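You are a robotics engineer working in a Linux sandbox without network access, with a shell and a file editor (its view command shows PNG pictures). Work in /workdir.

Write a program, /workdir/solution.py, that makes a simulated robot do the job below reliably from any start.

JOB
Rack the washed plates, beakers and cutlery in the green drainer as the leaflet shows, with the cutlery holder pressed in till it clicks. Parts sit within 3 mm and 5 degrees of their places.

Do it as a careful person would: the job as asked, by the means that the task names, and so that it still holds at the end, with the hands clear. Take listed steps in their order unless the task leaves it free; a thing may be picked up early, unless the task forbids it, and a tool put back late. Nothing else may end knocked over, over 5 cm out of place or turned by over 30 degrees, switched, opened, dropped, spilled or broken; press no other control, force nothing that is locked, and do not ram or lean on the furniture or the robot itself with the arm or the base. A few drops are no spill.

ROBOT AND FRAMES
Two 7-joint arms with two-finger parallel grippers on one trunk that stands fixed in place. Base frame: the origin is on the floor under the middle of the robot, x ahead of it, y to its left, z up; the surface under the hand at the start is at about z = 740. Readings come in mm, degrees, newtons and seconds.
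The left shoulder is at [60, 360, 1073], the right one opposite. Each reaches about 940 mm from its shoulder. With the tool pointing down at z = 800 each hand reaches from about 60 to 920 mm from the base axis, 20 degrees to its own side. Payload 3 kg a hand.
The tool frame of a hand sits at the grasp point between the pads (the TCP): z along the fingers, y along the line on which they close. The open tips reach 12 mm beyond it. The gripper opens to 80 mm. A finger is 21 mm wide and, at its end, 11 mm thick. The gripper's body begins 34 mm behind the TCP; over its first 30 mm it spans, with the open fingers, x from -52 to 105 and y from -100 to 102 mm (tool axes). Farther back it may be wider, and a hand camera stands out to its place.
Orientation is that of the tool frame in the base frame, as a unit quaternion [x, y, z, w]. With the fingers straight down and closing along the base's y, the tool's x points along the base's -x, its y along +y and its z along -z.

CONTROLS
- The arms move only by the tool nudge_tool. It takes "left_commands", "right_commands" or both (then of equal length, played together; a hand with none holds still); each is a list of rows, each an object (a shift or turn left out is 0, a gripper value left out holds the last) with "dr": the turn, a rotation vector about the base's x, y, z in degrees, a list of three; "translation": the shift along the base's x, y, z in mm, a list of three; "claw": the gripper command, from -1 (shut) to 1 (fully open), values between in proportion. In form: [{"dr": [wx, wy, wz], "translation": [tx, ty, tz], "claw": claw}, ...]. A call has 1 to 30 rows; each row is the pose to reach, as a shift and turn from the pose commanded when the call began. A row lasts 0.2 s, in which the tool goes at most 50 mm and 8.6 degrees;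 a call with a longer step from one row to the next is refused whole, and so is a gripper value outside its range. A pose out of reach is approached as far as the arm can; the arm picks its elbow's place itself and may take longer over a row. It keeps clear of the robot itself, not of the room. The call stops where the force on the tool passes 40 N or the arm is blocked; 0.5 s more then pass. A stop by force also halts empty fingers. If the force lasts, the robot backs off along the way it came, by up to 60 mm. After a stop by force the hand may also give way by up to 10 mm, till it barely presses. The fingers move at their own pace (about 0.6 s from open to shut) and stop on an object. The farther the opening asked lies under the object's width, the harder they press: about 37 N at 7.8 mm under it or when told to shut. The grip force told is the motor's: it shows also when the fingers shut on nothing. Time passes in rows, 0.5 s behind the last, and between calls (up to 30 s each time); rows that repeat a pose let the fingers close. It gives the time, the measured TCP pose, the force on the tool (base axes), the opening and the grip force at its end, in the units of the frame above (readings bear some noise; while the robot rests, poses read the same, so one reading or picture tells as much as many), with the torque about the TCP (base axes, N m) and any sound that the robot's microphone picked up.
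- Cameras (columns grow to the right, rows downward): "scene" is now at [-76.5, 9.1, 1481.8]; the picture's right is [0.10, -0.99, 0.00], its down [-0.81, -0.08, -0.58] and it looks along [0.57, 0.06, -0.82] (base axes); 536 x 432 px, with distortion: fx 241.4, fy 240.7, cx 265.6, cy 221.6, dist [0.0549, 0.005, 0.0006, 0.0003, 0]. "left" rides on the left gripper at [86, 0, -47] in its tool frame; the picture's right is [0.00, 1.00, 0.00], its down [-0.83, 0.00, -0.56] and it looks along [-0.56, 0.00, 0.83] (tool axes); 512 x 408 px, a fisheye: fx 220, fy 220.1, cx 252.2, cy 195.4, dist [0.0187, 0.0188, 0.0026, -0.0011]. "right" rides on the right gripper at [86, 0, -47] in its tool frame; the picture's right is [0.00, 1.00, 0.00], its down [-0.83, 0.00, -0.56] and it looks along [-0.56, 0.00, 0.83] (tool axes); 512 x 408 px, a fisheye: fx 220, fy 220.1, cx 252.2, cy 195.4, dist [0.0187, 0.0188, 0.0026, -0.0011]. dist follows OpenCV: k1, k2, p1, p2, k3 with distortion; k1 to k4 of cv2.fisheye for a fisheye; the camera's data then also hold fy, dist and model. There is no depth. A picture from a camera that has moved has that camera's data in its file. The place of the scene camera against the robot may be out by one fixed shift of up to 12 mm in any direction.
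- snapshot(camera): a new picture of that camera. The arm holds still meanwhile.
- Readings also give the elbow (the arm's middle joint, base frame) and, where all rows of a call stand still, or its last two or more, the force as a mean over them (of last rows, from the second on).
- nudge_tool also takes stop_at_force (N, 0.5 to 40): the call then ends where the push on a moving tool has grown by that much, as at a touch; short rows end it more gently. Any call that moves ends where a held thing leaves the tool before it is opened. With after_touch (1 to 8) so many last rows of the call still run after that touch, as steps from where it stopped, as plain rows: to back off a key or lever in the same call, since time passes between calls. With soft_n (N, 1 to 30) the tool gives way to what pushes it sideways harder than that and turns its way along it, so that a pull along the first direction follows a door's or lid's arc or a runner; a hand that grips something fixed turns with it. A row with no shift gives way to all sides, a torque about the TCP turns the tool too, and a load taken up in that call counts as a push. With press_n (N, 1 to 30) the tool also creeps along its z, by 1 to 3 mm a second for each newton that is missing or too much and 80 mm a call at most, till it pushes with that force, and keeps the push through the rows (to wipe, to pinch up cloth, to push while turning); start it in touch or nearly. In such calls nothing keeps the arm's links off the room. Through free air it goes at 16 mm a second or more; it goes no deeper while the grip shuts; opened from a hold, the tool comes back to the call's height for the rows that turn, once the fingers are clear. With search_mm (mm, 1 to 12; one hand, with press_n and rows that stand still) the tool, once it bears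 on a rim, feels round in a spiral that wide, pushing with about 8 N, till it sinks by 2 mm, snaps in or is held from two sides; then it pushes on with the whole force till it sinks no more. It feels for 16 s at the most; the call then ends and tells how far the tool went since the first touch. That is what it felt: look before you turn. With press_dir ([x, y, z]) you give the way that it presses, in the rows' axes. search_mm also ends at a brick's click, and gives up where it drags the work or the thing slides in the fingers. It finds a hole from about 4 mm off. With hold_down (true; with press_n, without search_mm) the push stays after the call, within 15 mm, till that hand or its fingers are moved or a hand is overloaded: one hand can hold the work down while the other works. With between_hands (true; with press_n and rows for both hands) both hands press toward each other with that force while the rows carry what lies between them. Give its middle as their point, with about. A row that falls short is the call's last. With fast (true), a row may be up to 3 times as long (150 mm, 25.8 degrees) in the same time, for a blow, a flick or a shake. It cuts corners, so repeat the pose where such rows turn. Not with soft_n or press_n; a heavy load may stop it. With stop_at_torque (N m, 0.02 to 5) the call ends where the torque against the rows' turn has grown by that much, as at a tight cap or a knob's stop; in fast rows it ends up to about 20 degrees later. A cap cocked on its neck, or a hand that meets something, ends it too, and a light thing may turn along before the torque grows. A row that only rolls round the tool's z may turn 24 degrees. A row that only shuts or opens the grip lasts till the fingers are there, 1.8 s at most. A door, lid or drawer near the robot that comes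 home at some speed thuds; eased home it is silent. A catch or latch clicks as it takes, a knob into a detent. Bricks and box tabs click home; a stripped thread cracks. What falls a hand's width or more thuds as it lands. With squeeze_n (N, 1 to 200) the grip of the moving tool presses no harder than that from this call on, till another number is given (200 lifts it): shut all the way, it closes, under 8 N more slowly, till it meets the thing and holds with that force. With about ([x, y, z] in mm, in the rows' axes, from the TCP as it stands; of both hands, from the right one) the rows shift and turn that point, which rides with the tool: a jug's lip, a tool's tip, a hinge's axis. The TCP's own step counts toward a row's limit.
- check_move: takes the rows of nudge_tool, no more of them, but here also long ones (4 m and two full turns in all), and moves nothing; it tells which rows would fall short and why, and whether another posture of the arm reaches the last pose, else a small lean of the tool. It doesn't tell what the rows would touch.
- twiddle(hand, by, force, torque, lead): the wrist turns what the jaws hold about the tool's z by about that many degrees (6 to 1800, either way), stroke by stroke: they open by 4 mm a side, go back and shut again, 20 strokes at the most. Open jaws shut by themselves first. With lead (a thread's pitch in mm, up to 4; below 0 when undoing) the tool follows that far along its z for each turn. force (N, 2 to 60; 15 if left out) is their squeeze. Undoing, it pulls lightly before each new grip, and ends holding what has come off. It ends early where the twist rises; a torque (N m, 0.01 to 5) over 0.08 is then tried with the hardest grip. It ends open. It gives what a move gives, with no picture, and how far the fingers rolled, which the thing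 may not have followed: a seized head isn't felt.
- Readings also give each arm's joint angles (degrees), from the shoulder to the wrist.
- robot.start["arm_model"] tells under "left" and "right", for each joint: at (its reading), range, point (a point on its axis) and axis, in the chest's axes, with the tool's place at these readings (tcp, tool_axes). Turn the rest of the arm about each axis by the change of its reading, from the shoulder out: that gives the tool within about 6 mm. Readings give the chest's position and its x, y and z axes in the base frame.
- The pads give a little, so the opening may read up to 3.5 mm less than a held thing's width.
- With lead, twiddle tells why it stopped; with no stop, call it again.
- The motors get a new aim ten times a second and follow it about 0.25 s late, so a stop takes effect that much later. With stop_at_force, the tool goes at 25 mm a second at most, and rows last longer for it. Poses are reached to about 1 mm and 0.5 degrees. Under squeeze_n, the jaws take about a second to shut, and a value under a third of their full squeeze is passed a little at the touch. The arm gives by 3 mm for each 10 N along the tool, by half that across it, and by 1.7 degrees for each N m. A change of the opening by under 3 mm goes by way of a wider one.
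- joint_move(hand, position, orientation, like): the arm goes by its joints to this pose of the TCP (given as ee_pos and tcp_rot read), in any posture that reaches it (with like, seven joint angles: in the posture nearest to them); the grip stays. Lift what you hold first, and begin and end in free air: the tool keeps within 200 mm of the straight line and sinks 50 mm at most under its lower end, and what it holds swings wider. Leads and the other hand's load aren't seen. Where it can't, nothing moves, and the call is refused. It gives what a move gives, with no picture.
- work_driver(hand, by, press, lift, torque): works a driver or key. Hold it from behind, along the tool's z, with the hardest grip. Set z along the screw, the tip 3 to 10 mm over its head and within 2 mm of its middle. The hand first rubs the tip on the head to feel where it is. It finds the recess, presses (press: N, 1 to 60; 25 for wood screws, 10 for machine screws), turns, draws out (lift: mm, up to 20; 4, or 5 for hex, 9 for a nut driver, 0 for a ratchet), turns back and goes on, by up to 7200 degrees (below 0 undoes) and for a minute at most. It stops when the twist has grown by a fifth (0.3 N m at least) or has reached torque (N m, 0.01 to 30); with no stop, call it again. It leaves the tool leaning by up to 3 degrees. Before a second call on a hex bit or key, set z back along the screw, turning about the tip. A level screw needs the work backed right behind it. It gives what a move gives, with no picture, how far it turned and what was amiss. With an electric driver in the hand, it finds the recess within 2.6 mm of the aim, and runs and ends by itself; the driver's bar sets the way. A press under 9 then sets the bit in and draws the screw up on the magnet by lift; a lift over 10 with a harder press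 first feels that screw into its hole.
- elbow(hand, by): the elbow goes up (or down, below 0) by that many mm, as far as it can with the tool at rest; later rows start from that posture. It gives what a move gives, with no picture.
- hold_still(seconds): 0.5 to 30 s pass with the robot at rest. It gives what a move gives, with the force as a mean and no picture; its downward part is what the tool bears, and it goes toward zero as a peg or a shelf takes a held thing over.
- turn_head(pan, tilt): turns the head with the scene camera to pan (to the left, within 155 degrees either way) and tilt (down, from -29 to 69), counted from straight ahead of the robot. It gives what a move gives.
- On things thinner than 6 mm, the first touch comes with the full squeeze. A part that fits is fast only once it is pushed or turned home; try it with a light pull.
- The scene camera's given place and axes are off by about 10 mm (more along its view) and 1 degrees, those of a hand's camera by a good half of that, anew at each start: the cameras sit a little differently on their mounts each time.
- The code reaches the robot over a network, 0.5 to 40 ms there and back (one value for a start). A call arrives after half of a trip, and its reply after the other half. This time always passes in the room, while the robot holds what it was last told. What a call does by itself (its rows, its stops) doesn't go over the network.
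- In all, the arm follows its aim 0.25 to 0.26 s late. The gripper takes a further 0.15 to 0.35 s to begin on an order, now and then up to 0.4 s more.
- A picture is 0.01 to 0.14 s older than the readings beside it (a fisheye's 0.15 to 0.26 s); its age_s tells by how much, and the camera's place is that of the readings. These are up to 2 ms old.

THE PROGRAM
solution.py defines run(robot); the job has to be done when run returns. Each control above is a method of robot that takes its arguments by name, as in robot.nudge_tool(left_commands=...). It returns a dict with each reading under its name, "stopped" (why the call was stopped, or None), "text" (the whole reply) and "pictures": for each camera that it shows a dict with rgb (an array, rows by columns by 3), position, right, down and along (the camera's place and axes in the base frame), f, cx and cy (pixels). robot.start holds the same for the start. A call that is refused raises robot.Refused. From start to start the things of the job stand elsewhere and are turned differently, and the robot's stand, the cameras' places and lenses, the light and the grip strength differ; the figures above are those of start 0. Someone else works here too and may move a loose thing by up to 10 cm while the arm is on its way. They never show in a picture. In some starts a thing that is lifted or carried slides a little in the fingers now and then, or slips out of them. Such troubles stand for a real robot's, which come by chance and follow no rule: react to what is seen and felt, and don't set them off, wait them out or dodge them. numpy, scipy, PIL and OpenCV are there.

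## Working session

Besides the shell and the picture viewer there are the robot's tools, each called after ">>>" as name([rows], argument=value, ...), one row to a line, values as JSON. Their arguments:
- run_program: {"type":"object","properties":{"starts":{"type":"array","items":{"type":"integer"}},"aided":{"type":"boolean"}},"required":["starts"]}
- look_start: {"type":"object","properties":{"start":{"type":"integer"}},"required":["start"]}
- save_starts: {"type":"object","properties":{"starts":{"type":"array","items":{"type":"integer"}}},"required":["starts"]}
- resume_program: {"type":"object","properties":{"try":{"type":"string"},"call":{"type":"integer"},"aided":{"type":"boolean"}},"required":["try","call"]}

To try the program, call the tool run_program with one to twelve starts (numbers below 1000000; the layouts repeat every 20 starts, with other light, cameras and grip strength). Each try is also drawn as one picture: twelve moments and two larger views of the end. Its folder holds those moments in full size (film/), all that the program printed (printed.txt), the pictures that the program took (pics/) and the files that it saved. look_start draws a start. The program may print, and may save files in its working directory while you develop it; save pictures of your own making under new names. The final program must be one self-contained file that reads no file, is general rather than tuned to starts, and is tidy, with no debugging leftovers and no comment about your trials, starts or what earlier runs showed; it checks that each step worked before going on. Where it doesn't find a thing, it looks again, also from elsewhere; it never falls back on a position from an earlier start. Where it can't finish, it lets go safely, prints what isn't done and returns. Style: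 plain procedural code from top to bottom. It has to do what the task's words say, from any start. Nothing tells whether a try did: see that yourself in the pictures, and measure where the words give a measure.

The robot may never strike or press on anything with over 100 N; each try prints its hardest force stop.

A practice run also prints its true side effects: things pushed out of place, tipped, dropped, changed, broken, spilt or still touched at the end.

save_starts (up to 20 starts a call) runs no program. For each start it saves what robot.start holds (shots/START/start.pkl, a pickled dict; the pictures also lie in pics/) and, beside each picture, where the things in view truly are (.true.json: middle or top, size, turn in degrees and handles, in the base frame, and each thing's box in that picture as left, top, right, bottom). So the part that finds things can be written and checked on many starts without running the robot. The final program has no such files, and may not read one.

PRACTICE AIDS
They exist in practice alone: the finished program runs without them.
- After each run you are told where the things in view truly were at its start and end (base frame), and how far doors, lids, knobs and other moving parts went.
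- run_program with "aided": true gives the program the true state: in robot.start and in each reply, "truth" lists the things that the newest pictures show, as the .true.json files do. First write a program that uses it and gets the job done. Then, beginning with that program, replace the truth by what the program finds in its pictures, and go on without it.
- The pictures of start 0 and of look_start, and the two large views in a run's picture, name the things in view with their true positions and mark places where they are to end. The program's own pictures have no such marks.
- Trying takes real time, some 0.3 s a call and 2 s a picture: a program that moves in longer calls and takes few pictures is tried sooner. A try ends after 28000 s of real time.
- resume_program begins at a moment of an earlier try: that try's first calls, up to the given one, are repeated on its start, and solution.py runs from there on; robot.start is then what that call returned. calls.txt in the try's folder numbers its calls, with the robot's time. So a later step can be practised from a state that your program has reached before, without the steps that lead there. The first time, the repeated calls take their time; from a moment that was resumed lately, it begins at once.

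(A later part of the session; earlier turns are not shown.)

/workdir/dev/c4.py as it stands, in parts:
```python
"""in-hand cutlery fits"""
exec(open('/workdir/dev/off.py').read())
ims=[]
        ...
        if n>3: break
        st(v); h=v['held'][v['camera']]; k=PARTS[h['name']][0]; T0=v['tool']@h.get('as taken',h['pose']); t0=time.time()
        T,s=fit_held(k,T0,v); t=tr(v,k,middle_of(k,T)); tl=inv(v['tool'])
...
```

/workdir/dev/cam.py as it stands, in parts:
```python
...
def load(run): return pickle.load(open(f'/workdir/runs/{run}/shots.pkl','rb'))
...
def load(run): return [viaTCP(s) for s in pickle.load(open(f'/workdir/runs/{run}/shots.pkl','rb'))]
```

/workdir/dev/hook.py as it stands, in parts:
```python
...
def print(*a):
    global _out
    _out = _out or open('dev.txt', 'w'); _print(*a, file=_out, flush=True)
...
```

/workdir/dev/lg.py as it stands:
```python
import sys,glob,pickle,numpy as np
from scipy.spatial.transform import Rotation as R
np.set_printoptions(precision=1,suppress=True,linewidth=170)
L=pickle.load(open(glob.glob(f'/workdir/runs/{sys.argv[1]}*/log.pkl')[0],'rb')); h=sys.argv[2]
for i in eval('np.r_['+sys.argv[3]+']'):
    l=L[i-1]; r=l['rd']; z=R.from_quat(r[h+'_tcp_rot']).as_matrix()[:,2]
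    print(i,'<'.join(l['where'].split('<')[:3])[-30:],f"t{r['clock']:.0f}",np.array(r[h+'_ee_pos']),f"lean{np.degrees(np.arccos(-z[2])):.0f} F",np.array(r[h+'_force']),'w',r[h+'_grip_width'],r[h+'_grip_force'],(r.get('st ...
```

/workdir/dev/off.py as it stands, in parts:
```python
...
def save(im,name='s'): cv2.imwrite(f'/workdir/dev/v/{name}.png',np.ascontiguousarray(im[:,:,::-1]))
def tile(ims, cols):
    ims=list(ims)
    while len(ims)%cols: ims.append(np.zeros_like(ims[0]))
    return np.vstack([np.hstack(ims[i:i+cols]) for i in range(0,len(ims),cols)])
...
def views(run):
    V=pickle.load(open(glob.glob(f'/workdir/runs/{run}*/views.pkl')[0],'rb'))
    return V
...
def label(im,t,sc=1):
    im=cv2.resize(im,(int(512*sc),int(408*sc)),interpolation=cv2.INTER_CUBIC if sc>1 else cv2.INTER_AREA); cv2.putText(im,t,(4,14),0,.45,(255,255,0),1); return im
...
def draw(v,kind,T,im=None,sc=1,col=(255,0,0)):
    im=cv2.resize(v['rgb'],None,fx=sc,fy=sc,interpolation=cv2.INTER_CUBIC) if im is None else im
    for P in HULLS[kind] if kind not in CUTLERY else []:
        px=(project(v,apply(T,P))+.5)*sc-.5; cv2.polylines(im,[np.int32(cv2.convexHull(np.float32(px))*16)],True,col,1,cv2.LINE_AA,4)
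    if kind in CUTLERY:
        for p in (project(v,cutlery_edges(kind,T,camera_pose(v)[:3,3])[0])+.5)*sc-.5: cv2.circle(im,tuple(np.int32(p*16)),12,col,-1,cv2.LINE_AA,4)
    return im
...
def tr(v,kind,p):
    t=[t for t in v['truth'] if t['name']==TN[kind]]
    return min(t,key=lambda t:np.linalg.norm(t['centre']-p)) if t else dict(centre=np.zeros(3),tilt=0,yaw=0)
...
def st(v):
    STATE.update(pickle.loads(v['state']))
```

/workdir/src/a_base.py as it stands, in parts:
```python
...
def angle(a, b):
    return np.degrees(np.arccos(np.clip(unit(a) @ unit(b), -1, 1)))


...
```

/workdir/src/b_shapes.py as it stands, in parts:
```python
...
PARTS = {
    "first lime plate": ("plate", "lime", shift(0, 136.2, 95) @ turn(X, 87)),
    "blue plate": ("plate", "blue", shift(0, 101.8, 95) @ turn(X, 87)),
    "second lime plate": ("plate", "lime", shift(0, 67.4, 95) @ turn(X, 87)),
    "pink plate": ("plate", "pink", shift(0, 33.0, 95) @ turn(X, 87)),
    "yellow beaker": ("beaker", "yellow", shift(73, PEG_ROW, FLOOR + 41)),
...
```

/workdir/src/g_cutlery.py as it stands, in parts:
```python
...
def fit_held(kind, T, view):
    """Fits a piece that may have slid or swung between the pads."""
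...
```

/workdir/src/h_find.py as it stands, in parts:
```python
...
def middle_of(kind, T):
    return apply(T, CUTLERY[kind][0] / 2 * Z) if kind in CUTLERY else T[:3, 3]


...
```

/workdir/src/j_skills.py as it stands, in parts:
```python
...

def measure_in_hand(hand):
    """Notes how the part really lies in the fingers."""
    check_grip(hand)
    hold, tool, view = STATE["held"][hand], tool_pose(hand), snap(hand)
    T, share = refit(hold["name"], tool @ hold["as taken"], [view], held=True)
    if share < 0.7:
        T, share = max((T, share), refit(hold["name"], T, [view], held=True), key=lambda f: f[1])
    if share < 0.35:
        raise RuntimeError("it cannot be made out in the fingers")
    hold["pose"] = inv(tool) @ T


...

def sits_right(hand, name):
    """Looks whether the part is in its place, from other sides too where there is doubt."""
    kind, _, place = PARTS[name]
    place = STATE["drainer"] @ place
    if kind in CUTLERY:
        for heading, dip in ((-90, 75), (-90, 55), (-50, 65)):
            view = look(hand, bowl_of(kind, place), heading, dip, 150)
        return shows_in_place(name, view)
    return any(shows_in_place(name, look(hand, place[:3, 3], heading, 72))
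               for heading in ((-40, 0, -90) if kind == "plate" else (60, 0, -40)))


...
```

```bash
cd /workdir; for s in 111 113 117 119 105; do echo; echo "#### $s"; grep -v "^   sits" runs/024_start$s/dev.txt | cut -c1-150 | awk '/^== (cutlery|far|near|ladle)/{p=1} p' | head -36; done
```

```text
#### 111
== cutlery holder call 208 t 372
   grasp right at [ 702.  -223.   786.7] tilt 8/8 tool [-1.1  8.  39.7] cost 0 comfort 108 0.0s
cutlery holder: it slipped out of the fingers
== cutlery holder call 221 t 392
cutlery holder: there is no way to take it
== cutlery holder call 225 t 398
cutlery holder: there is no way to take it
== cutlery holder call 229 t 406
cutlery holder: there is no way to take it
== cutlery holder call 233 t 412
cutlery holder: there is no way to take it
== cutlery holder call 237 t 420
cutlery holder: there is no way to take it
== cutlery holder call 241 t 427
cutlery holder: there is no way to take it
== cutlery holder call 245 t 433
cutlery holder: there is no way to take it
== cutlery holder call 249 t 441
cutlery holder: there is no way to take it
== far spoon call 253 t 449
   grasp right at [ 432.7 -254.4  760.7] tilt 90/-90 tool [28.   0.2 90.4] cost 0 comfort 136 0.1s
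   hand: shift [1.  0.3 5.5] turn 1.4 w 5.9 err [0.9 1.7 1.2] tilt 9.5/13
== near spoon call 281 t 500
   grasp right at [ 489.7 -254.7  760.7] tilt 90/-90 tool [28.   0.1 90.2] cost 0 comfort 162 0.1s
   hand: shift [ 2.5 -0.2  2.4] turn 1.6 w 5.7 err [-0.2  4.   1.4] tilt 9.2/11
== ladle call 310 t 553
   grasp right at [ 369.9 -272.2  771.7] tilt 90/-90 tool [28.   0.2 90.3] cost 0 comfort 83 0.1s
   hand: shift [ -2.6  -0.3 -12.7] turn 4.4 w 5.8 err [-0.5 15.7  5.3] tilt 15.2/11

#### 113
== cutlery holder call 200 t 365
   grasp right at [ 453.8 -417.   757.5] tilt 91/-111 tool [  38.9  -14.4 -111.7] cost 50 comfort 164 0.2s
   hand: shift [2.9 0.1 2.3] turn 3.0 w 59.8 err [-0.7 -0.4  1.5] tilt 3.0/2
== cutlery holder call 221 t 403
   grasp right at [ 449.3 -425.2  779.1] tilt 4/89 tool [-4.   0.1 -0.1] cost 0 comfort 98 0.0s
   hand: shift [-0.9  0.5 -0.4] turn 1.3 w 31.2 err [1.1 0.3 1.4] tilt 1.4/1
   >> 237 nudge_tool the right tool went since the first touch: [1.3, 0.1, -5.4]
   >> 237 nudge_tool heard: snap
   >> 237 nudge_tool row 5 (right hand): it sank and bears again, or is held from two sides
== far spoon call 241 t 440
   grasp right at [ 432.7 -203.6  760.5] tilt 90/-90 tool [28.  -0.  89.9] cost 0 comfort 145 0.1s
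   hand: shift [2.5 0.4 2.4] turn 1.6 w 5.7 err [-0.5  4.3  0.9] tilt 9.1/11
== near spoon call 263 t 485
   grasp right at [ 494.  -203.   760.5] tilt 90/-95 tool [27.9 -2.4 85.2] cost 0 comfort 170 0.1s
   grasp right at [ 489.6 -204.6  754.6] tilt 94/-90 tool [28.5 -0.1 89.8] cost 8 comfort 167 0.1s
   hand: shift [ 9.   0.2 12.4] turn 9.5 w 5.7 err [0.7 3.  3.1] tilt 20.2/15
near spoon: it does not go down
   hand: shift [ 3.7 -0.1  7.6] turn 3.2 w 5.7 err [0.2 8.  1.2] tilt 13.6/5
== ladle call 297 t 562
   grasp right at [ 369.5 -221.6  771.5] tilt 90/-90 tool [28.  -0.1 89.7] cost 0 comfort 89 0.1s
   hand: shift [ 0.4  0.1 -8.2] turn 2.2 w 6.0 err [-0.6 13.2  5.4] tilt 12.6/11
   >> 317 nudge_tool heard: thud

#### 117
== cutlery holder call 198 t 392
   grasp right at [ 483.6 -465.   757.9] tilt 91/-112 tool [  42.5  -16.7 -112.5] cost 45 comfort 209 0.3s
   hand: shift [ 1.3 -1.2  2.1] turn 3.8 w 60.3 err [-0.4  1.1  0.6] tilt 3.6/2
== cutlery holder call 221 t 431
   grasp right at [ 478.2 -479.2  778.5] tilt 0/7 tool [ -0.1   0.4 -30.5] cost 0 comfort 138 0.0s
   hand: shift [-0.9  0.1  0.4] turn 1.4 w 31.5 err [-0.   1.   0.8] tilt 1.6/1
   >> 236 nudge_tool the right tool went since the first touch: [-0.6, 0.4, -10.0]
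   >> 236 nudge_tool heard: snap
   >> 236 nudge_tool row 5 (right hand): it sank and bears again, or is held from two sides
== far spoon call 240 t 470
   grasp right at [ 432.8 -253.9  760.6] tilt 90/-90 tool [28.  -0.1 89.8] cost 0 comfort 136 0.1s
   hand: shift [0.4 0.3 0.2] turn 0.2 w 5.8 err [0.5 5.2 0.7] tilt 10.7/11
== near spoon call 263 t 516
   grasp right at [ 489.6 -254.5  760.6] tilt 90/-90 tool [28.   0.1 90.1] cost 0 comfort 162 0.1s
   hand: shift [0.1 0.2 5.7] turn 1.6 w 5.6 err [ 0.4  2.2 -1.9] tilt 9.0/11
== ladle call 290 t 568
   grasp right at [ 369.8 -272.   771.6] tilt 90/-90 tool [28.  -0.1 89.7] cost 0 comfort 83 0.1s
   hand: shift [ -2.4  -0.3 -16.8] turn 4.9 w 6.0 err [ 0.  17.6  7.6] tilt 15.2/10
ladle: it does not go down
   hand: shift [11.   0.2 25.2] turn 9.2 w 6.0 err [0.5 6.4 3. ] tilt 1.3/6
ladle: it does not go down
   hand: shift [-1.6  0.  -2.7] turn 1.3 w 6.0 err [0.1 5.9 4.8] tilt 11.6/16

#### 119
== cutlery holder call 211 t 403
   grasp right at [ 461.3 -305.2  787.2] tilt 0/-154 tool [ 0.1 -0.3 94.8] cost 0 comfort 105 0.1s
   hand: shift [-0.2  0.8  0.4] turn 0.9 w 30.9 err [1.  0.5 0.2] tilt 0.6/1
   >> 227 nudge_tool the right tool went since the first touch: [1.7, 0.4, -5.5]
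   >> 227 nudge_tool heard: snap
   >> 227 nudge_tool row 5 (right hand): it sank and bears again, or is held from two sides
== far spoon call 232 t 439
   grasp right at [ 332.5 -254.   759.8] tilt 90/-90 tool [28.   0.  90.1] cost 0 comfort 62 0.1s
   hand: shift [ 1.  -0.4  6.3] turn 2.1 w 6.1 err [-0.4  2.  -2.6] tilt 8.3/10
== near spoon call 260 t 491
   grasp right at [ 389.8 -253.9  759.8] tilt 90/-90 tool [28.  -0.  89.9] cost 0 comfort 104 0.1s
   hand: shift [4.7 0.2 0.5] turn 3.1 w 5.6 err [0.4 5.  4.4] tilt 7.4/11
== ladle call 284 t 554
   grasp right at [ 269.5 -271.8  770.8] tilt 90/-90 tool [28.  0. 90.] cost 0 comfort 9 0.1s
   >> 289 nudge_tool right hand out of reach, approached as far as the arm can: row 2 (row 2: joint 4 at its end (1 is at the shoul
   >> 290 nudge_tool right hand out of reach, approached as far as the arm can: row 1 (row 1: joint 4 at its end (1 is at the shoul
   >> 291 nudge_tool right hand out of reach, approached as far as the arm can: row 1 (row 1: joint 4 at its end (1 is at the shoul
ladle: the right hand fell short of its pose
   >> 293 nudge_tool right hand out of reach, approached as far as the arm can: row 1 (row 1: joint 4 at its end (1 is at the shoul
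   >> 294 nudge_tool right hand out of reach, approached as far as the arm can: row 1 (row 1: joint 4 at its end (1 is at the shoul
   >> 295 nudge_tool right hand out of reach, approached as far as the arm can: row 1 (row 1: joint 4 at its end (1 is at the shoul
== ladle call 298 t 580
   grasp right at [ 269.8 -272.1  770.8] tilt 90/-90 tool [28.  -0.1 89.8] cost 0 comfort 9 0.1s
   >> 304 nudge_tool right hand out of reach, approached as far as the arm can: row 2 (row 2: joint 4 at its end (1 is at the shoul
   >> 305 nudge_tool right hand out of reach, approached as far as the arm can: row 1 (row 1: joint 4 at its end (1 is at the shoul
   >> 306 nudge_tool right hand out of reach, approached as far as the arm can: row 1 (row 1: joint 4 at its end (1 is at the shoul
ladle: the right hand fell short of its pose
   >> 308 nudge_tool right hand out of reach, approached as far as the arm can: row 1 (row 1: joint 4 at its end (1 is at the shoul
   >> 309 nudge_tool right hand out of reach, approached as far as the arm can: row 1 (row 1: joint 4 at its end (1 is at the shoul
   >> 310 nudge_tool right hand out of reach, approached as far as the arm can: row 1 (row 1: joint 4 at its end (1 is at the shoul
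== ladle call 313 t 608
   grasp right at [ 269.5 -271.6  770.8] tilt 90/-90 tool [28.  0. 90.] cost 0 comfort 9 0.1s
   >> 318 nudge_tool right hand out of reach, approached as far as the arm can: row 2 (row 2: joint 4 at its end (1 is at the shoul
   >> 319 nudge_tool right hand out of reach, approached as far as the arm can: row 1 (row 1: joint 4 at its end (1 is at the shoul
   >> 320 nudge_tool right hand out of reach, approached as far as the arm can: row 1 (row 1: joint 4 at its end (1 is at the shoul
   >> 321 nudge_tool right hand out of reach, approached as far as the arm can: row 1 (row 1: joint 4 at its end (1 is at the shoul

#### 105
== cutlery holder call 239 t 472
   grasp right at [ 520.4 -471.1  787.1] tilt 0/-95 tool [   0.1   -0.  -102.9] cost 0 comfort 66 0.1s
   hand: shift [-0.1 -0.1 -0.4] turn 1.3 w 31.2 err [-0.7  0.1  0.3] tilt 1.5/1
   >> 254 nudge_tool the right tool went since the first touch: [0.0, 0.2, -9.1]
   >> 254 nudge_tool heard: snap
   >> 254 nudge_tool row 5 (right hand): it sank and bears again, or is held from two sides
== far spoon call 258 t 519
   grasp right at [ 382.7 -353.9  759.8] tilt 90/-90 tool [28.   0.1 90.2] cost 0 comfort 96 0.1s
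   hand: shift [2.4 0.2 2.7] turn 1.8 w 6.1 err [-0.4  2.6  1.5] tilt 8.8/11
== near spoon call 286 t 571
   grasp right at [ 439.9 -354.   759.8] tilt 90/-90 tool [28.   0.1 90.2] cost 0 comfort 135 0.1s
   hand: shift [2.3 0.2 2.8] turn 1.9 w 5.9 err [0.  2.3 1.3] tilt 8.8/11
== ladle call 316 t 624
   grasp right at [ 319.9 -371.6  770.8] tilt 90/-90 tool [28.   0.1 90.1] cost 0 comfort 51 0.1s
   hand: shift [ 2.4  0.2 -5. ] turn 0.9 w 6.3 err [-0.1 11.5  4. ] tilt 11.5/11
```

```bash
cd /workdir; cat dev/c4.py; cat > dev/c7.py <<'E'
exec(open('/workdir/dev/off.py').read())
ims=[]
for run in sys.argv[2:]:
    for i,v in enumerate(views(run)):
        if 'measure_in_hand' in v['tag'] and sys.argv[1] in v['tag']:
            st(v); h=v['held'][v['camera']]; kind=PARTS[h['name']][0]; T0=v['tool']@h['as taken']
            T,s=fit_held(kind,T0,v); im=draw(v,kind,T0,sc=1,col=(0,255,0)); im=draw(v,kind,T,im,1)
            ims.append(label(im[100:400,106:406].copy(),'',1)[:, :]); ims[-1]=cv2.resize(im[60:400,86:426],(420,420)); cv2.putText(ims[-1],f"{run[-3:]} {i} s{s:.2f} t{angle(T0[:3,2],Z):.0f}>{angle(T[:3,2],Z):.0f} true {tr(v,kind,middle_of(kind,T))['tilt']}",(4,14),0,.5,(255,255,0),1)
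save(tile(ims,3))
E
python dev/c7.py ladle 024_start111 024_start113 024_start117 024_start105
```

```text
"""in-hand cutlery fits"""
exec(open('/workdir/dev/off.py').read())
ims=[]
for d in sorted(sum((glob.glob(f'/workdir/runs/{a}*') for a in sys.argv[1:]),[])):
    r=d.split('/')[-1]; V=views(r); n=0
    for i,v in enumerate(V):
        if not (('spoon' in v['tag'] or 'ladle' in v['tag']) and 'measure_in' in v['tag']) or not v['truth']: continue
        n+=1
        if n>3: break
        st(v); h=v['held'][v['camera']]; k=PARTS[h['name']][0]; T0=v['tool']@h.get('as taken',h['pose']); t0=time.time()
        T,s=fit_held(k,T0,v); t=tr(v,k,middle_of(k,T)); tl=inv(v['tool'])
        print(r[-3:],i,k,f'{s:.2f} tilt {angle(T0[:3,2],Z):.1f}>{angle(T[:3,2],Z):.1f}/{t["tilt"]}',(middle_of(k,T0)-t['centre']).round(1),(middle_of(k,T)-t['centre']).round(1),f'{time.time()-t0:.1f}s')
        ims.append(draw(v,k,T,draw(v,k,T0,col=(0,0,255)))[90:330,100:410])
save(tile(ims,4))
```

View /workdir/dev/v/s.png

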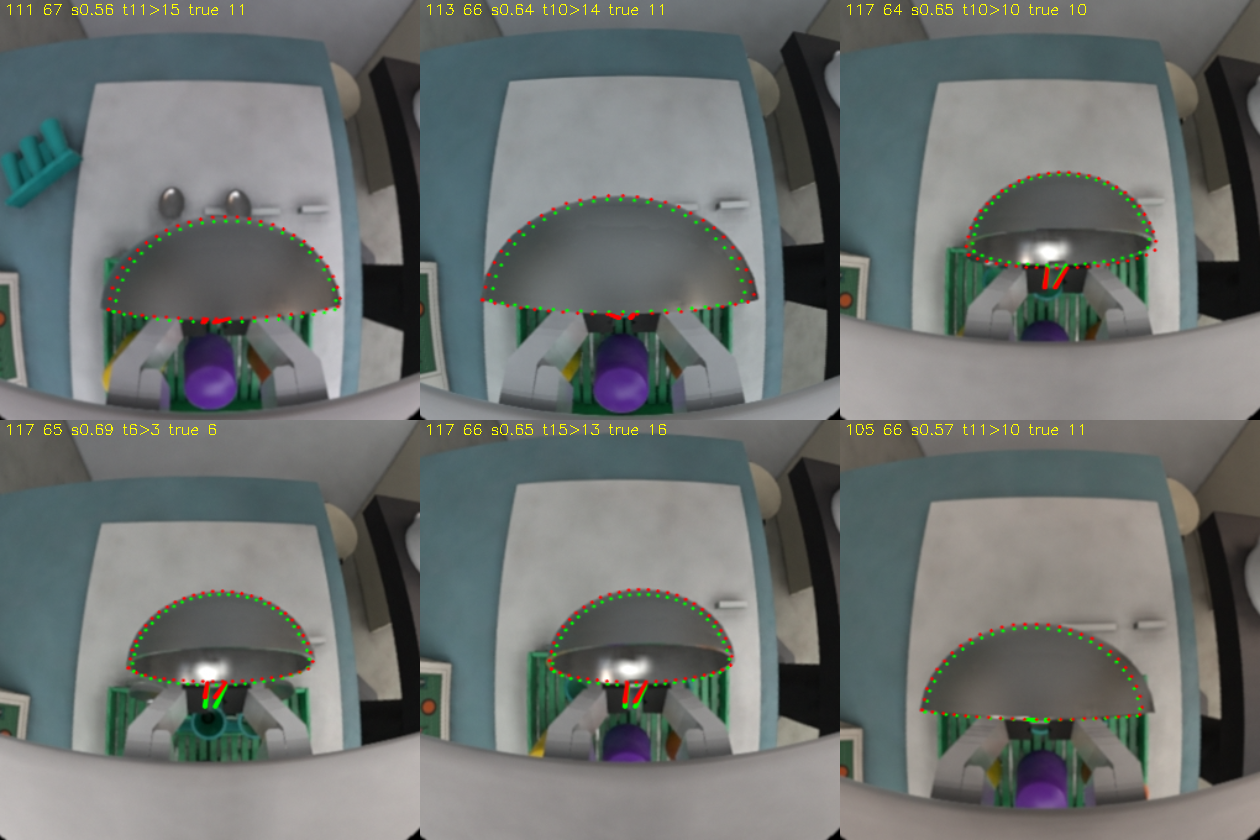

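```bash
cd /workdir; python - <<'E'
exec(open('/workdir/dev/off.py').read())
ims=[]
for run in ['024_start117','024_start113']:
    V=views(run); idx=[i for i,v in enumerate(V) if 'sits_right' in v['tag'] and ('spoon' in v['tag'] or 'ladle' in v['tag'])]
    print(idx,[ (t['name'],t['size']) for t in V[idx[-1]]['truth'] if 'spoon' in t['name'] or 'ladle' in t['name']])
    for i in idx[3:9]:
        v=V[i]; im=cv2.resize(v['rgb'][50:350,106:406],(420,420),interpolation=cv2.INTER_CUBIC); cv2.putText(im,f"{run[-3:]} {i}",(4,14),0,.5,(255,255,0),1); ims.append(im)
save(tile(ims[:9],3))
E
cat dev/c6.py
```

```text
[53, 54, 55, 59, 60, 61, 67, 68, 69] [('rice spoon', [10.0, 33.0, 150.0]), ('rice spoon', [10.0, 33.0, 150.0]), ('small ladle', [21.0, 48.0, 185.0])]
[53, 54, 55, 61, 62, 63, 67, 68, 69] [('rice spoon', [10.0, 33.0, 150.0]), ('rice spoon', [10.0, 33.0, 150.0]), ('small ladle', [21.0, 48.0, 185.0])]
"""in-cup fits"""
exec(open('/workdir/dev/off.py').read())
ims=[]
for d in sorted(sum((glob.glob(f'/workdir/runs/{a}*') for a in sys.argv[1:]),[])):
    r=d.split('/')[-1]; V=views(r); n=0
    for i,v in enumerate(V):
        if not (('spoon' in v['tag'] or 'ladle' in v['tag']) and 'sits_' in v['tag']) or not v['truth']: continue
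        st(v); name=[n for n in PARTS if v['tag'].startswith(n)][0]; k=PARTS[name][0]; t0=time.time()
        T,s=fit_standing(k,STATE['drainer']@PARTS[name][2],[v]); c=apply(T,[0,-CUTLERY[k][3]/2,CUTLERY[k][0]/2]); t=tr(v,k,c)
        print(r[-3:],i,k,f'{s:.2f} tilt {angle(T[:3,2],Z):.1f}/{t["tilt"]} dir {bearing(T[:3,2]):.0f} yaw {bearing(T[:3,0]):.0f}/{t["yaw"]}',(c-t['centre']).round(1),f'{time.time()-t0:.1f}s')
```

View /workdir/dev/v/s.png

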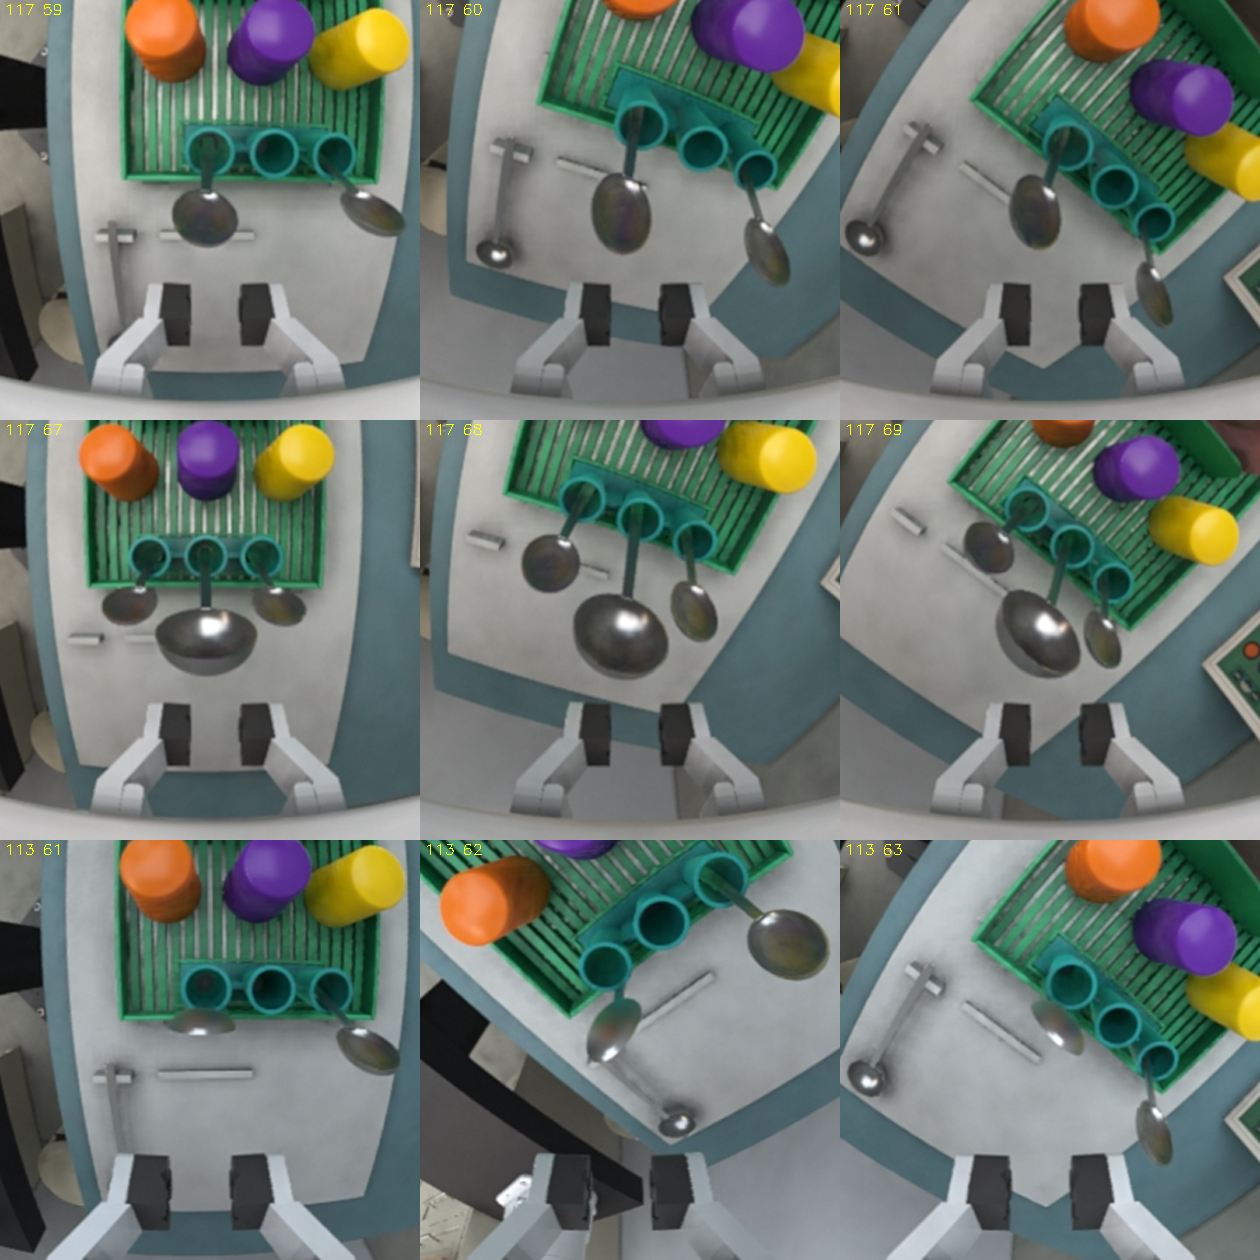

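```bash
cd /workdir; python dev/c6.py 024_start105 024_start108 024_start113 024_start117 024_start119
```

```text
105 55 spoon 0.58 tilt 11.7/13 dir -89 yaw 0/-89.0 [ 0.4 -2.4 -1.8] 0.2s
105 56 spoon 0.57 tilt 11.1/13 dir -91 yaw 1/-89.0 [ 0.4 -3.  -1.5] 0.2s
105 57 spoon 0.50 tilt 10.6/13 dir 154 yaw -106/-89.0 [-17.8  23.4  -1.4] 1.4s
105 61 spoon 0.48 tilt 11.0/13 dir -84 yaw -4/-91.0 [-0.1 -1.6 -1.5] 0.4s
105 62 spoon 0.54 tilt 11.5/13 dir -90 yaw 2/-91.0 [ 1.4 -2.1 -1.7] 0.3s
105 63 spoon 0.50 tilt 10.5/13 dir 162 yaw -39/-91.0 [-18.5  18.   -0.8] 1.5s
105 67 ladle 0.56 tilt 11.7/14 dir -91 yaw -1/-91.0 [ 0.3 -2.7 -1.7] 0.2s
105 68 ladle 0.41 tilt 10.2/14 dir -75 yaw -12/-91.0 [-3.5 -2.1 -0.8] 2.1s
105 69 ladle 0.41 tilt 7.0/14 dir -91 yaw -53/-91.0 [-14.4   5.5   0.8] 2.0s
108 46 spoon 0.69 tilt 11.9/10 dir -89 yaw -1/-90.0 [ 0.4 -0.2 -2. ] 0.2s
108 47 spoon 0.45 tilt 11.3/10 dir -98 yaw 3/-90.0 [ 1.2 -0.7 -1.7] 0.3s
108 48 spoon 0.66 tilt 11.6/10 dir -88 yaw -1/-90.0 [ 0.9 -0.4 -1.9] 0.2s
108 52 spoon 0.64 tilt 11.8/10 dir -87 yaw -1/-90.0 [ 0.5 -0.7 -2. ] 0.2s
108 53 spoon 0.61 tilt 11.8/10 dir -91 yaw -1/-90.0 [ 0.  -1.2 -1.9] 0.3s
108 54 spoon 0.70 tilt 11.7/10 dir -88 yaw -1/-90.0 [ 1.  -0.7 -1.9] 0.2s
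108 58 ladle 0.39 tilt 9.6/17 dir -91 yaw -1/-91.0 [-0.7  7.8  2.1] 2.1s
108 59 ladle 0.59 tilt 14.3/17 dir -91 yaw -1/-91.0 [-0.3 -2.4 -0.3] 0.2s
108 60 ladle 0.55 tilt 9.6/17 dir 172 yaw -57/-91.0 [-25.7  32.9   2.5] 1.6s
113 53 spoon 0.54 tilt 11.5/13 dir -87 yaw -5/-89.0 [-0.9 -2.3 -1.9] 0.2s
113 54 spoon 0.60 tilt 11.2/13 dir -93 yaw 3/-89.0 [ 0.6 -2.6 -1.9] 0.3s
113 55 spoon 0.44 tilt 9.9/13 dir -78 yaw -11/-89.0 [-4.  -4.6 -1.4] 1.8s
113 61 spoon 0.40 tilt 8.0/4 dir -32 yaw -16/89.0 [14.5 14.5  5.6] 1.8s
113 62 spoon 0.35 tilt 11.0/4 dir 56 yaw 106/89.0 [15.  25.3  4.4] 1.7s
113 63 spoon 0.48 tilt 10.4/4 dir 163 yaw -43/89.0 [-16.5  17.1   4.9] 1.3s
113 67 ladle 0.53 tilt 12.5/14 dir -89 yaw -1/-90.0 [ 0.3 -3.2 -1.3] 0.2s
113 68 ladle 0.49 tilt 11.7/14 dir -91 yaw 2/-90.0 [ 1.  -2.7 -1. ] 0.2s
113 69 ladle 0.43 tilt 11.1/14 dir 83 yaw 55/-90.0 [ 8.9 40.1  2.3] 2.0s
117 53 spoon 0.60 tilt 11.1/11 dir -91 yaw -1/-90.0 [-0.8 -1.2 -1.7] 0.2s
117 54 spoon 0.62 tilt 10.9/11 dir -92 yaw 1/-90.0 [-0.  -1.8 -1.6] 0.2s
117 55 spoon 0.67 tilt 11.7/11 dir -92 yaw -1/-90.0 [ 0.2 -1.  -1.9] 0.2s
117 59 spoon 0.43 tilt 12.4/15 dir 75 yaw 77/-99.0 [ 2.9 34.1 -0.1] 1.8s
117 60 spoon 0.46 tilt 12.7/15 dir -93 yaw -6/-99.0 [ 0.4 -3.3 -1.3] 0.2s
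117 61 spoon 0.48 tilt 10.0/15 dir 161 yaw -40/-99.0 [-17.2  18.8   0.2] 1.6s
117 67 ladle 0.53 tilt 12.1/14 dir -88 yaw -4/-90.0 [-0.3 -2.9 -1. ] 0.2s
117 68 ladle 0.45 tilt 10.3/14 dir -88 yaw 5/-90.0 [ 1.7 -1.4 -0.2] 2.0s
117 69 ladle 0.40 tilt 11.2/14 dir 85 yaw 55/-90.0 [ 8.4 39.4  2.4] 2.0s
119 51 spoon 0.47 tilt 11.3/13 dir -93 yaw 4/-90.0 [ 0.5 -1.6 -1.5] 0.5s
119 52 spoon 0.57 tilt 11.2/13 dir -92 yaw -6/-90.0 [-0.2 -2.  -1.5] 0.3s
119 53 spoon 0.41 tilt 10.4/13 dir 165 yaw -22/-90.0 [-12.   16.4  -0.5] 1.9s
119 57 spoon 0.53 tilt 12.2/15 dir -91 yaw -6/-92.0 [-0.5 -2.3 -1.8] 0.4s
119 58 spoon 0.59 tilt 12.6/15 dir -85 yaw -1/-92.0 [-0.8 -2.3 -2. ] 0.2s
119 59 spoon 0.52 tilt 10.5/15 dir 163 yaw -66/-92.0 [-18.7  24.1  -1.1] 1.4s
```

```bash
cd /workdir; python dev/lg.py 024_start111 right 209:224; python - <<'E'
exec(open('/workdir/dev/off.py').read())
L=pickle.load(open('/workdir/runs/024_start111/log.pkl','rb'))
last=None
for i in range(205,224):
    t=[t for t in L[i]['truth'] if 'holder' in t['name']]
    if t and t[0]['centre']!=last: last=t[0]['centre']; print(i+1,t[0]['centre'],t[0]['tilt'],t[0]['yaw'])
V=views('024_start111'); idx=[i for i,v in enumerate(V) if 'holder' in v['tag']][:4]
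ims=[]
for i in idx:
    v=V[i]; st(v); ims.append(label(v['rgb'],f"{i} {v['tag']}",1.1))
save(tile(ims,2))
E
```

```text
209 send<follow<travel t375 [ 711.8 -223.6  936.3] lean19 F [-0.3  0.4 -0.3] w 54.5 0.1 
210 snap<snap<look t375 [ 711.8 -223.6  936.3] lean19 F [-0.3  0.4 -0.3] w 54.5 0.1 
211 send<follow<travel t378 [ 714.7 -218.8  877.4] lean8 F [0.  0.1 0.2] w 56.0 0.0 
212 snap<snap<approach t378 [ 714.7 -218.8  877.4] lean8 F [0.  0.1 0.2] w 56.0 0.0 
213 send<follow<take t380 [ 712.1 -223.6  845.3] lean8 F [-0.1 -0.5 -0.1] w 56.0 0.0 
214 send<follow<settle t381 [ 710.1 -222.2  844.5] lean9 F [ 0.  -0.5  0.7] w 56.0 0.0 
215 send<follow<settle t382 [ 710.7 -221.2  845.1] lean9 F [-0.2 -0.1 -1.2] w 56.0 0.0 
216 send<follow<settle t383 [ 710.8 -222.2  845. ] lean9 F [-0.4  0.  -0.7] w 56.0 0.0 
217 send<follow<take t385 [ 704.2 -220.9  816. ] lean9 F [-0.4 -0.6 -0.4] w 56.0 0.0 
218 send<set_opening<take t387 [ 704.5 -221.6  816.4] lean9 F [ 0.  -0.5 -0.1] w 31.0 30.7 
219 send<follow<take t389 [ 705.3 -221.3  885.3] lean9 F [ 0.3  0.3 -0.4] w 0.1 22.6 
220 send<set_opening<recover t390 [ 705.3 -221.2  885.3] lean9 F [-0.5 -0.2 -0.1] w 18.2 0.1 
221 send<follow<draw_back t392 [ 709.5 -221.4  949.2] lean9 F [ 0.8 -0.1 -0.4] w 18.2 0.0 
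222 send<follow<travel t394 [ 706.  -212.1  940.4] lean19 F [ 0.  -0.4  0.8] w 18.2 0.1 
223 snap<snap<look t394 [ 706.  -212.1  940.4] lean19 F [ 0.  -0.4  0.8] w 18.2 0.1 
206 [702.0, -223.0, 786.0] 8 129.0
218 [701.0, -222.0, 786.0] 8 129.0
219 [754.0, -261.0, 761.0] 94 -19.0
220 [754.0, -259.0, 761.0] 92 11.0
```

View /workdir/dev/v/s.png

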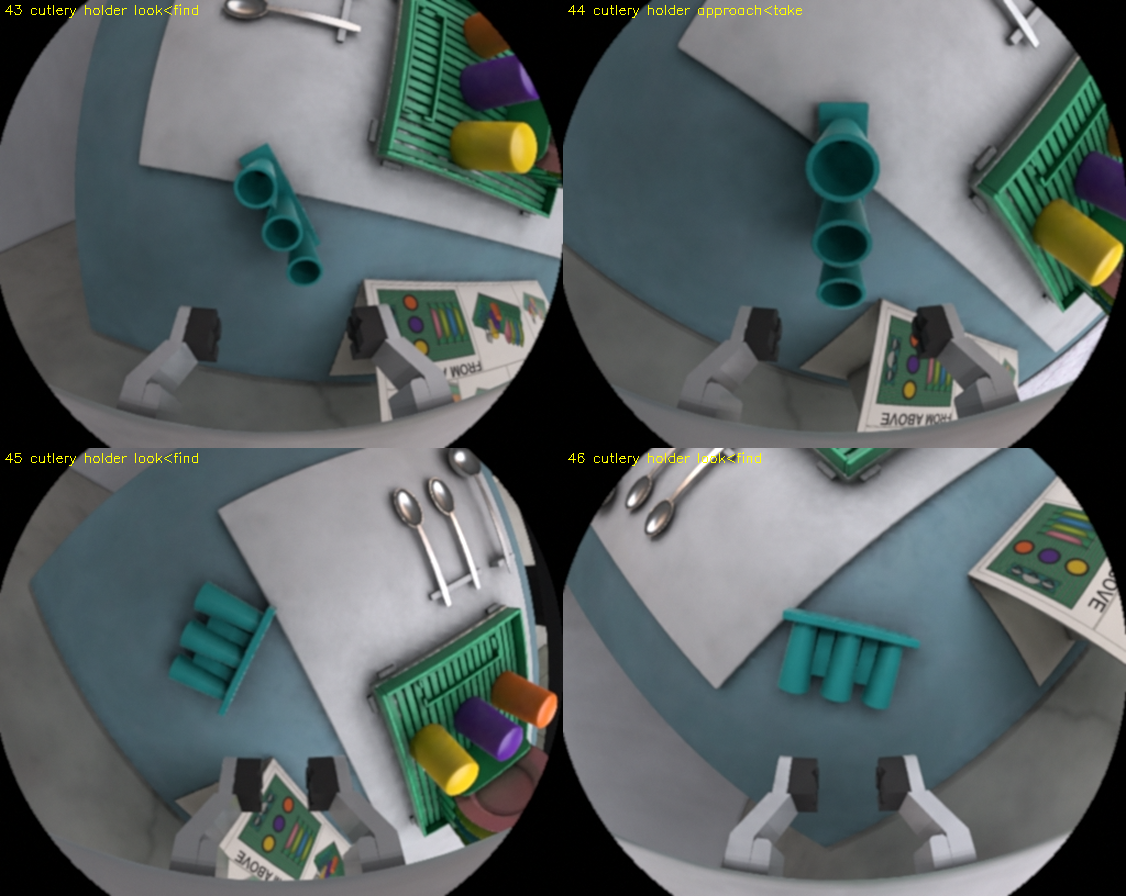

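```bash
cd /workdir; cat > dev/fin.py <<'E'
"""true final places relative to the drainer, from the log"""
import sys,glob,pickle,numpy as np
for d in sorted(sum((glob.glob(f'/workdir/runs/{a}*') for a in sys.argv[1:]),[])):
    try: L=pickle.load(open(d+'/log.pkl','rb'))
    except Exception as e: continue
    D=[t for l in L for t in l['truth'] or [] if t['name']=='dish drainer']
    if not D: continue
    D=np.array(D[-1]['centre']); E=L[-1]['truth']; g=lambda n,k:sorted([t for t in E if t['name']==n],key=k)
    rel=lambda t:np.array(t['centre'])-[D[0],D[1],750]
    print(d[-7:],'B',' '.join('(%d,%d,%d)t%d'%(*(rel(t)-[x,-50,61]),t['tilt']) for t,x in zip(g('beaker',lambda t:-t['centre'][0]),(73,0,-73))),
      'P',' '.join('(%d,%d)t%d'%(*(rel(t)-[0,136.2-34.4*i,95]).round()[:2],t['tilt']) for i,t in enumerate(g('small plate',lambda t:-t['centre'][1]))),
      'H',' '.join('(%d,%d,%d)t%d'%(*(rel(t)-[0,-132,57]),t['tilt']) for t in g('cutlery holder',lambda t:0)),
      'C',' '.join('(%d,%d)t%d'%(*rel(t)[:2],t['tilt']) for t in g('rice spoon',lambda t:-t['centre'][0])+g('small ladle',lambda t:0)))
E
python dev/fin.py 02; python - <<'E'
import pickle,numpy as np
for r in ('024_start105','024_start108','024_start117'):
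    L=pickle.load(open(f'/workdir/runs/{r}/log.pkl','rb'))
    D=np.array([t for l in L for t in l['truth'] or [] if t['name']=='dish drainer'][-1]['centre'])
    for i,l in enumerate(L):
        if l['tag'] and 'beaker' in l['tag'] and 'set_opening<let_go' in l['where']:
            h=[h for h,v in l['held'].items() if v][0]; out=[]
            for k in (-3,-2,-1,0,1):
                m=L[i+k]; p=np.array(m['rd'][h+'_ee_pos']); t=min([t for t in m['truth'] if t['name']=='beaker'],key=lambda t:np.linalg.norm(t['centre']-p))
                out.append('%.1f,%.1f|%d,%d,%d t%d'%(*(p-D)[:2],*(t['centre']-D),t['tilt']))
            print(r[-3:],l['tag'][:3],'  '.join(out))
E
grep -A3 "beaker call" runs/024_start108/dev.txt | cut -c1-120
```

```text
start23 B (0,0,0)t0 (3,-2,0)t0 (-1,0,0)t0 P (0,0)t86 (0,0)t86 (0,1)t86 (0,1)t86 H (-1,0,1)t0 C (42,-148)t14 (-49,-148)t15 (-4,-158)t14
start23 B (164,-149,-30)t0 (224,-356,-30)t0 (190,-414,-30)t0 P (113,350)t0 (-90,348)t0 (-90,203)t0 (90,237)t0 H (0,0,1)t0 C (43,-148)t14 (-45,-147)t7 (-2,-158)t14
tart100 B (2,0,0)t0 (4,1,0)t0 (0,-1,0)t0 P (0,0)t86 (0,0)t86 (0,1)t86 (0,1)t86 H (-1,-1,1)t1 C (44,-150)t15 (-15,-293)t90 (-135,-298)t90
tart102 B (-1,-2,0)t0 (0,-3,0)t0 (-2,-2,0)t0 P (0,-14)t110 (0,-7)t94 (0,1)t86 (0,-9)t101 H (0,-1,1)t1 C (43,-150)t15 (-25,-223)t105 (1,-159)t15
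tart105 B (3,1,0)t0 (4,0,0)t0 (0,0,0)t0 P (0,0)t86 (0,0)t86 (0,1)t86 (0,1)t86 H (1,1,1)t2 C (-15,-280)t90 (-72,-280)t90 (-77,-541)t43
tart106 B (2,1,0)t0 (1,3,0)t0 (-1,0,0)t0 P (0,0)t86 (0,0)t86 (0,1)t86 (0,1)t86 H (1,0,1)t0 C (-15,-280)t90 (-46,-327)t86 (-135,-298)t90
tart113 B (3,-1,0)t0 (0,0,0)t0 (0,0,0)t0 P (0,0)t86 (0,0)t86 (0,1)t86 (0,1)t86 H (-44,-347,-50)t91 C (-15,-280)t90 (-72,-280)t90 (-135,-298)t90
tart117 B (2,0,0)t0 (3,-1,0)t0 (0,-1,0)t0 P (0,0)t86 (0,0)t86 (0,1)t86 (0,1)t86 H (-15,-344,-50)t91 C (-15,-280)t90 (-72,-280)t90 (-135,-298)t90
tart118 B (158,-257,-30)t0 (224,33,-25)t55 (203,-428,-30)t0 P (0,0)t86 (0,0)t86 (0,1)t86 (0,1)t86 H (110,-231,-19)t0 C (-15,-280)t90 (-72,-280)t90 (-135,-298)t90
tart119 B (163,-317,-46)t94 (178,103,-20)t0 (133,-412,-30)t0 P (132,401)t0 (374,416)t180 (-124,447)t0 (-135,272)t0 H (56,-198,-19)t0 C (-15,-280)t90 (-72,-280)t90 (-135,-298)t90
tart119 B (163,-317,-46)t94 (178,103,-20)t0 (133,-412,-30)t0 P (110,392)t0 (-117,408)t0 (-135,238)t0 (107,231)t0 H (56,-198,-19)t0 C (-15,-280)t90 (-72,-280)t90 (-135,-298)t90
start23 B (164,-149,-30)t0 (224,-356,-30)t0 (190,-414,-30)t0 P (104,345)t0 (-90,348)t0 (-91,206)t0 (88,240)t0 H (58,-163,-19)t0 C (-15,-280)t90 (-72,-280)t90 (-135,-298)t90
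tart100 B (137,-334,-30)t0 (176,-131,-20)t0 (26,-391,-24)t15 P (-83,388)t0 (-45,148)t0 (0,69)t86 (0,69)t86 H (60,-133,-19)t0 C (-15,-280)t90 (-72,-280)t90 (-135,-298)t90
tart105 B (3,0,0)t0 (1,0,0)t0 (0,0,0)t0 P (-1,0)t86 (-1,0)t86 (-1,1)t86 (-1,1)t86 H (1,0,1)t0 C (45,-148)t14 (-47,-147)t14 (0,-157)t14
tart108 B (3,1,0)t0 (2,1,0)t0 (-1,0,0)t0 P (0,0)t86 (0,0)t86 (0,1)t86 (0,1)t86 H (0,-2,1)t4 C (43,-153)t17 (-43,-153)t17 (0,-163)t17
tart111 B (1,1,0)t0 (-1,0,0)t0 (-1,-1,0)t0 P (0,0)t86 (0,0)t86 (0,1)t86 (0,1)t86 H (249,-152,-46)t92 C (45,-184)t111 (-39,-180)t109 (2,-226)t98
tart113 B (4,0,0)t0 (3,0,0)t0 (-1,-1,0)t0 P (0,0)t86 (0,0)t86 (0,1)t86 (0,1)t86 H (0,0,1)t1 C (44,-149)t14 (-120,-201)t90 (0,-158)t14
tart117 B (4,1,0)t0 (2,-1,0)t0 (-1,0,0)t0 P (0,0)t86 (0,0)t86 (0,1)t86 (0,1)t86 H (1,0,1)t0 C (44,-148)t14 (-45,-148)t14 (0,-157)t14
tart118 B (158,-257,-30)t0 (186,7,255)t132 (203,-428,-30)t0 P (0,0)t86 (0,0)t86 (0,1)t86 (0,1)t86 H (110,-231,-19)t0 C (-15,-280)t90 (-72,-280)t90 (-135,-298)t90
tart119 B (4,-2,0)t0 (3,1,0)t0 (-1,0,0)t0 P (0,0)t86 (0,0)t86 (0,1)t86 (0,1)t86 H (0,-1,1)t1 C (48,-148)t15 (-44,-149)t15 (-135,-298)t90
105 yel 73.0,-50.6|73,-50,83 t1  72.4,-50.4|72,-50,23 t1  72.6,-50.6|73,-50,17 t0  72.7,-50.6|72,-50,17 t0  72.1,-50.3|72,-50,17 t0
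105 pur -1.0,-50.7|-1,-50,83 t0  -0.6,-50.5|0,-50,22 t0  -0.3,-50.4|0,-50,17 t0  -0.3,-50.4|0,-50,17 t0  -0.8,-51.1|0,-50,17 t0
105 ora 228.8,-153.2|243,-150,-14 t94  228.8,-153.9|243,-151,-24 t94  228.9,-153.8|244,-151,-28 t94  228.9,-153.8|244,-153,-28 t94  226.9,-153.7|244,-153,-28 t94
105 ora 243.3,-151.3|243,-151,3 t1  243.6,-151.7|244,-151,-7 t1  243.7,-150.8|244,-150,-12 t1  243.7,-150.9|244,-149,-13 t0  243.3,-181.9|244,-149,-13 t0
105 ora -74.2,-51.2|-74,-51,83 t1  -74.3,-50.9|-74,-50,23 t1  -73.8,-50.9|-74,-51,17 t0  -73.8,-51.0|-73,-50,17 t0  -74.6,-51.2|-73,-50,17 t0
108 yel 73.5,-50.3|74,-51,85 t0  72.9,-49.8|73,-50,24 t0  73.4,-48.9|73,-49,17 t0  73.4,-48.9|73,-49,17 t0  73.3,-49.6|73,-49,17 t0
108 pur -0.6,-50.3|-1,-49,83 t1  -0.1,-49.7|0,-49,23 t1  0.0,-50.0|0,-49,17 t1  0.0,-50.1|1,-49,17 t0  -0.6,-50.9|1,-49,17 t0
108 ora -73.5,-49.2|-73,-49,84 t1  -73.9,-49.4|-74,-50,24 t0  -73.9,-49.8|-74,-50,17 t0  -73.9,-49.8|-74,-50,17 t0  -73.7,-49.1|-74,-50,17 t0
117 yel 231.6,-206.4|244,-203,-15 t95  232.3,-206.4|245,-203,-24 t95  231.6,-206.1|244,-203,-28 t94  231.7,-206.0|245,-206,-28 t94  229.3,-206.8|245,-206,-28 t94
117 yel 73.1,-50.2|73,-49,84 t0  73.2,-50.9|73,-50,24 t0  73.2,-50.7|73,-49,17 t1  73.2,-50.7|73,-49,17 t0  73.2,-79.7|73,-49,17 t0
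117 pur -0.7,-51.6|-1,-50,83 t0  -0.4,-51.7|0,-50,23 t0  0.1,-52.1|0,-51,17 t0  0.1,-52.1|0,-51,17 t0  -0.4,-51.4|0,-51,17 t0
117 ora -73.9,-50.8|-74,-50,83 t1  -74.0,-50.2|-74,-50,23 t0  -73.6,-50.0|-74,-50,17 t0  -73.6,-50.0|-74,-50,17 t0  -73.4,-50.2|-74,-50,17 t0
== yellow beaker call 114 t 219
   grasp right at [ 443.6 -276.2  792.4] tilt 0/56 tool [-0.1  0.  13.3] cost 0 comfort 93 0.4s
   hand: shift [-0.2  0.4  1. ] turn 0.6 w 46.9 err [-0.8 -0.5 -0.1] tilt 0.7/1
   sits 1.3 0.2 s0.95 err [-0.  -0.1  1.6] tilt 0.2/0
== purple beaker call 132 t 254
   grasp right at [ 617.5 -115.1  782.5] tilt 0/-25 tool [ 0.   0.1 27.5] cost 0 comfort 188 0.4s
   hand: shift [-0.1  0.3 -0.9] turn 0.7 w 47.5 err [ 0.2 -0.1  1.2] tilt 0.9/0
   sits 1.4 0.6 s0.94 err [-0.4 -0.   1.9] tilt 0.6/0
== orange beaker call 150 t 284
   grasp right at [ 511.6 -117.2  792.5] tilt 0/172 tool [-0.  -0.1 28.9] cost 0 comfort 212 0.4s
   hand: shift [-0.2 -0.1  1.2] turn 0.4 w 47.3 err [-0.1 -0.6 -0.1] tilt 0.9/1
   sits 1.0 0.6 s0.97 err [-0.1 -0.1  1.9] tilt 0.6/0
```

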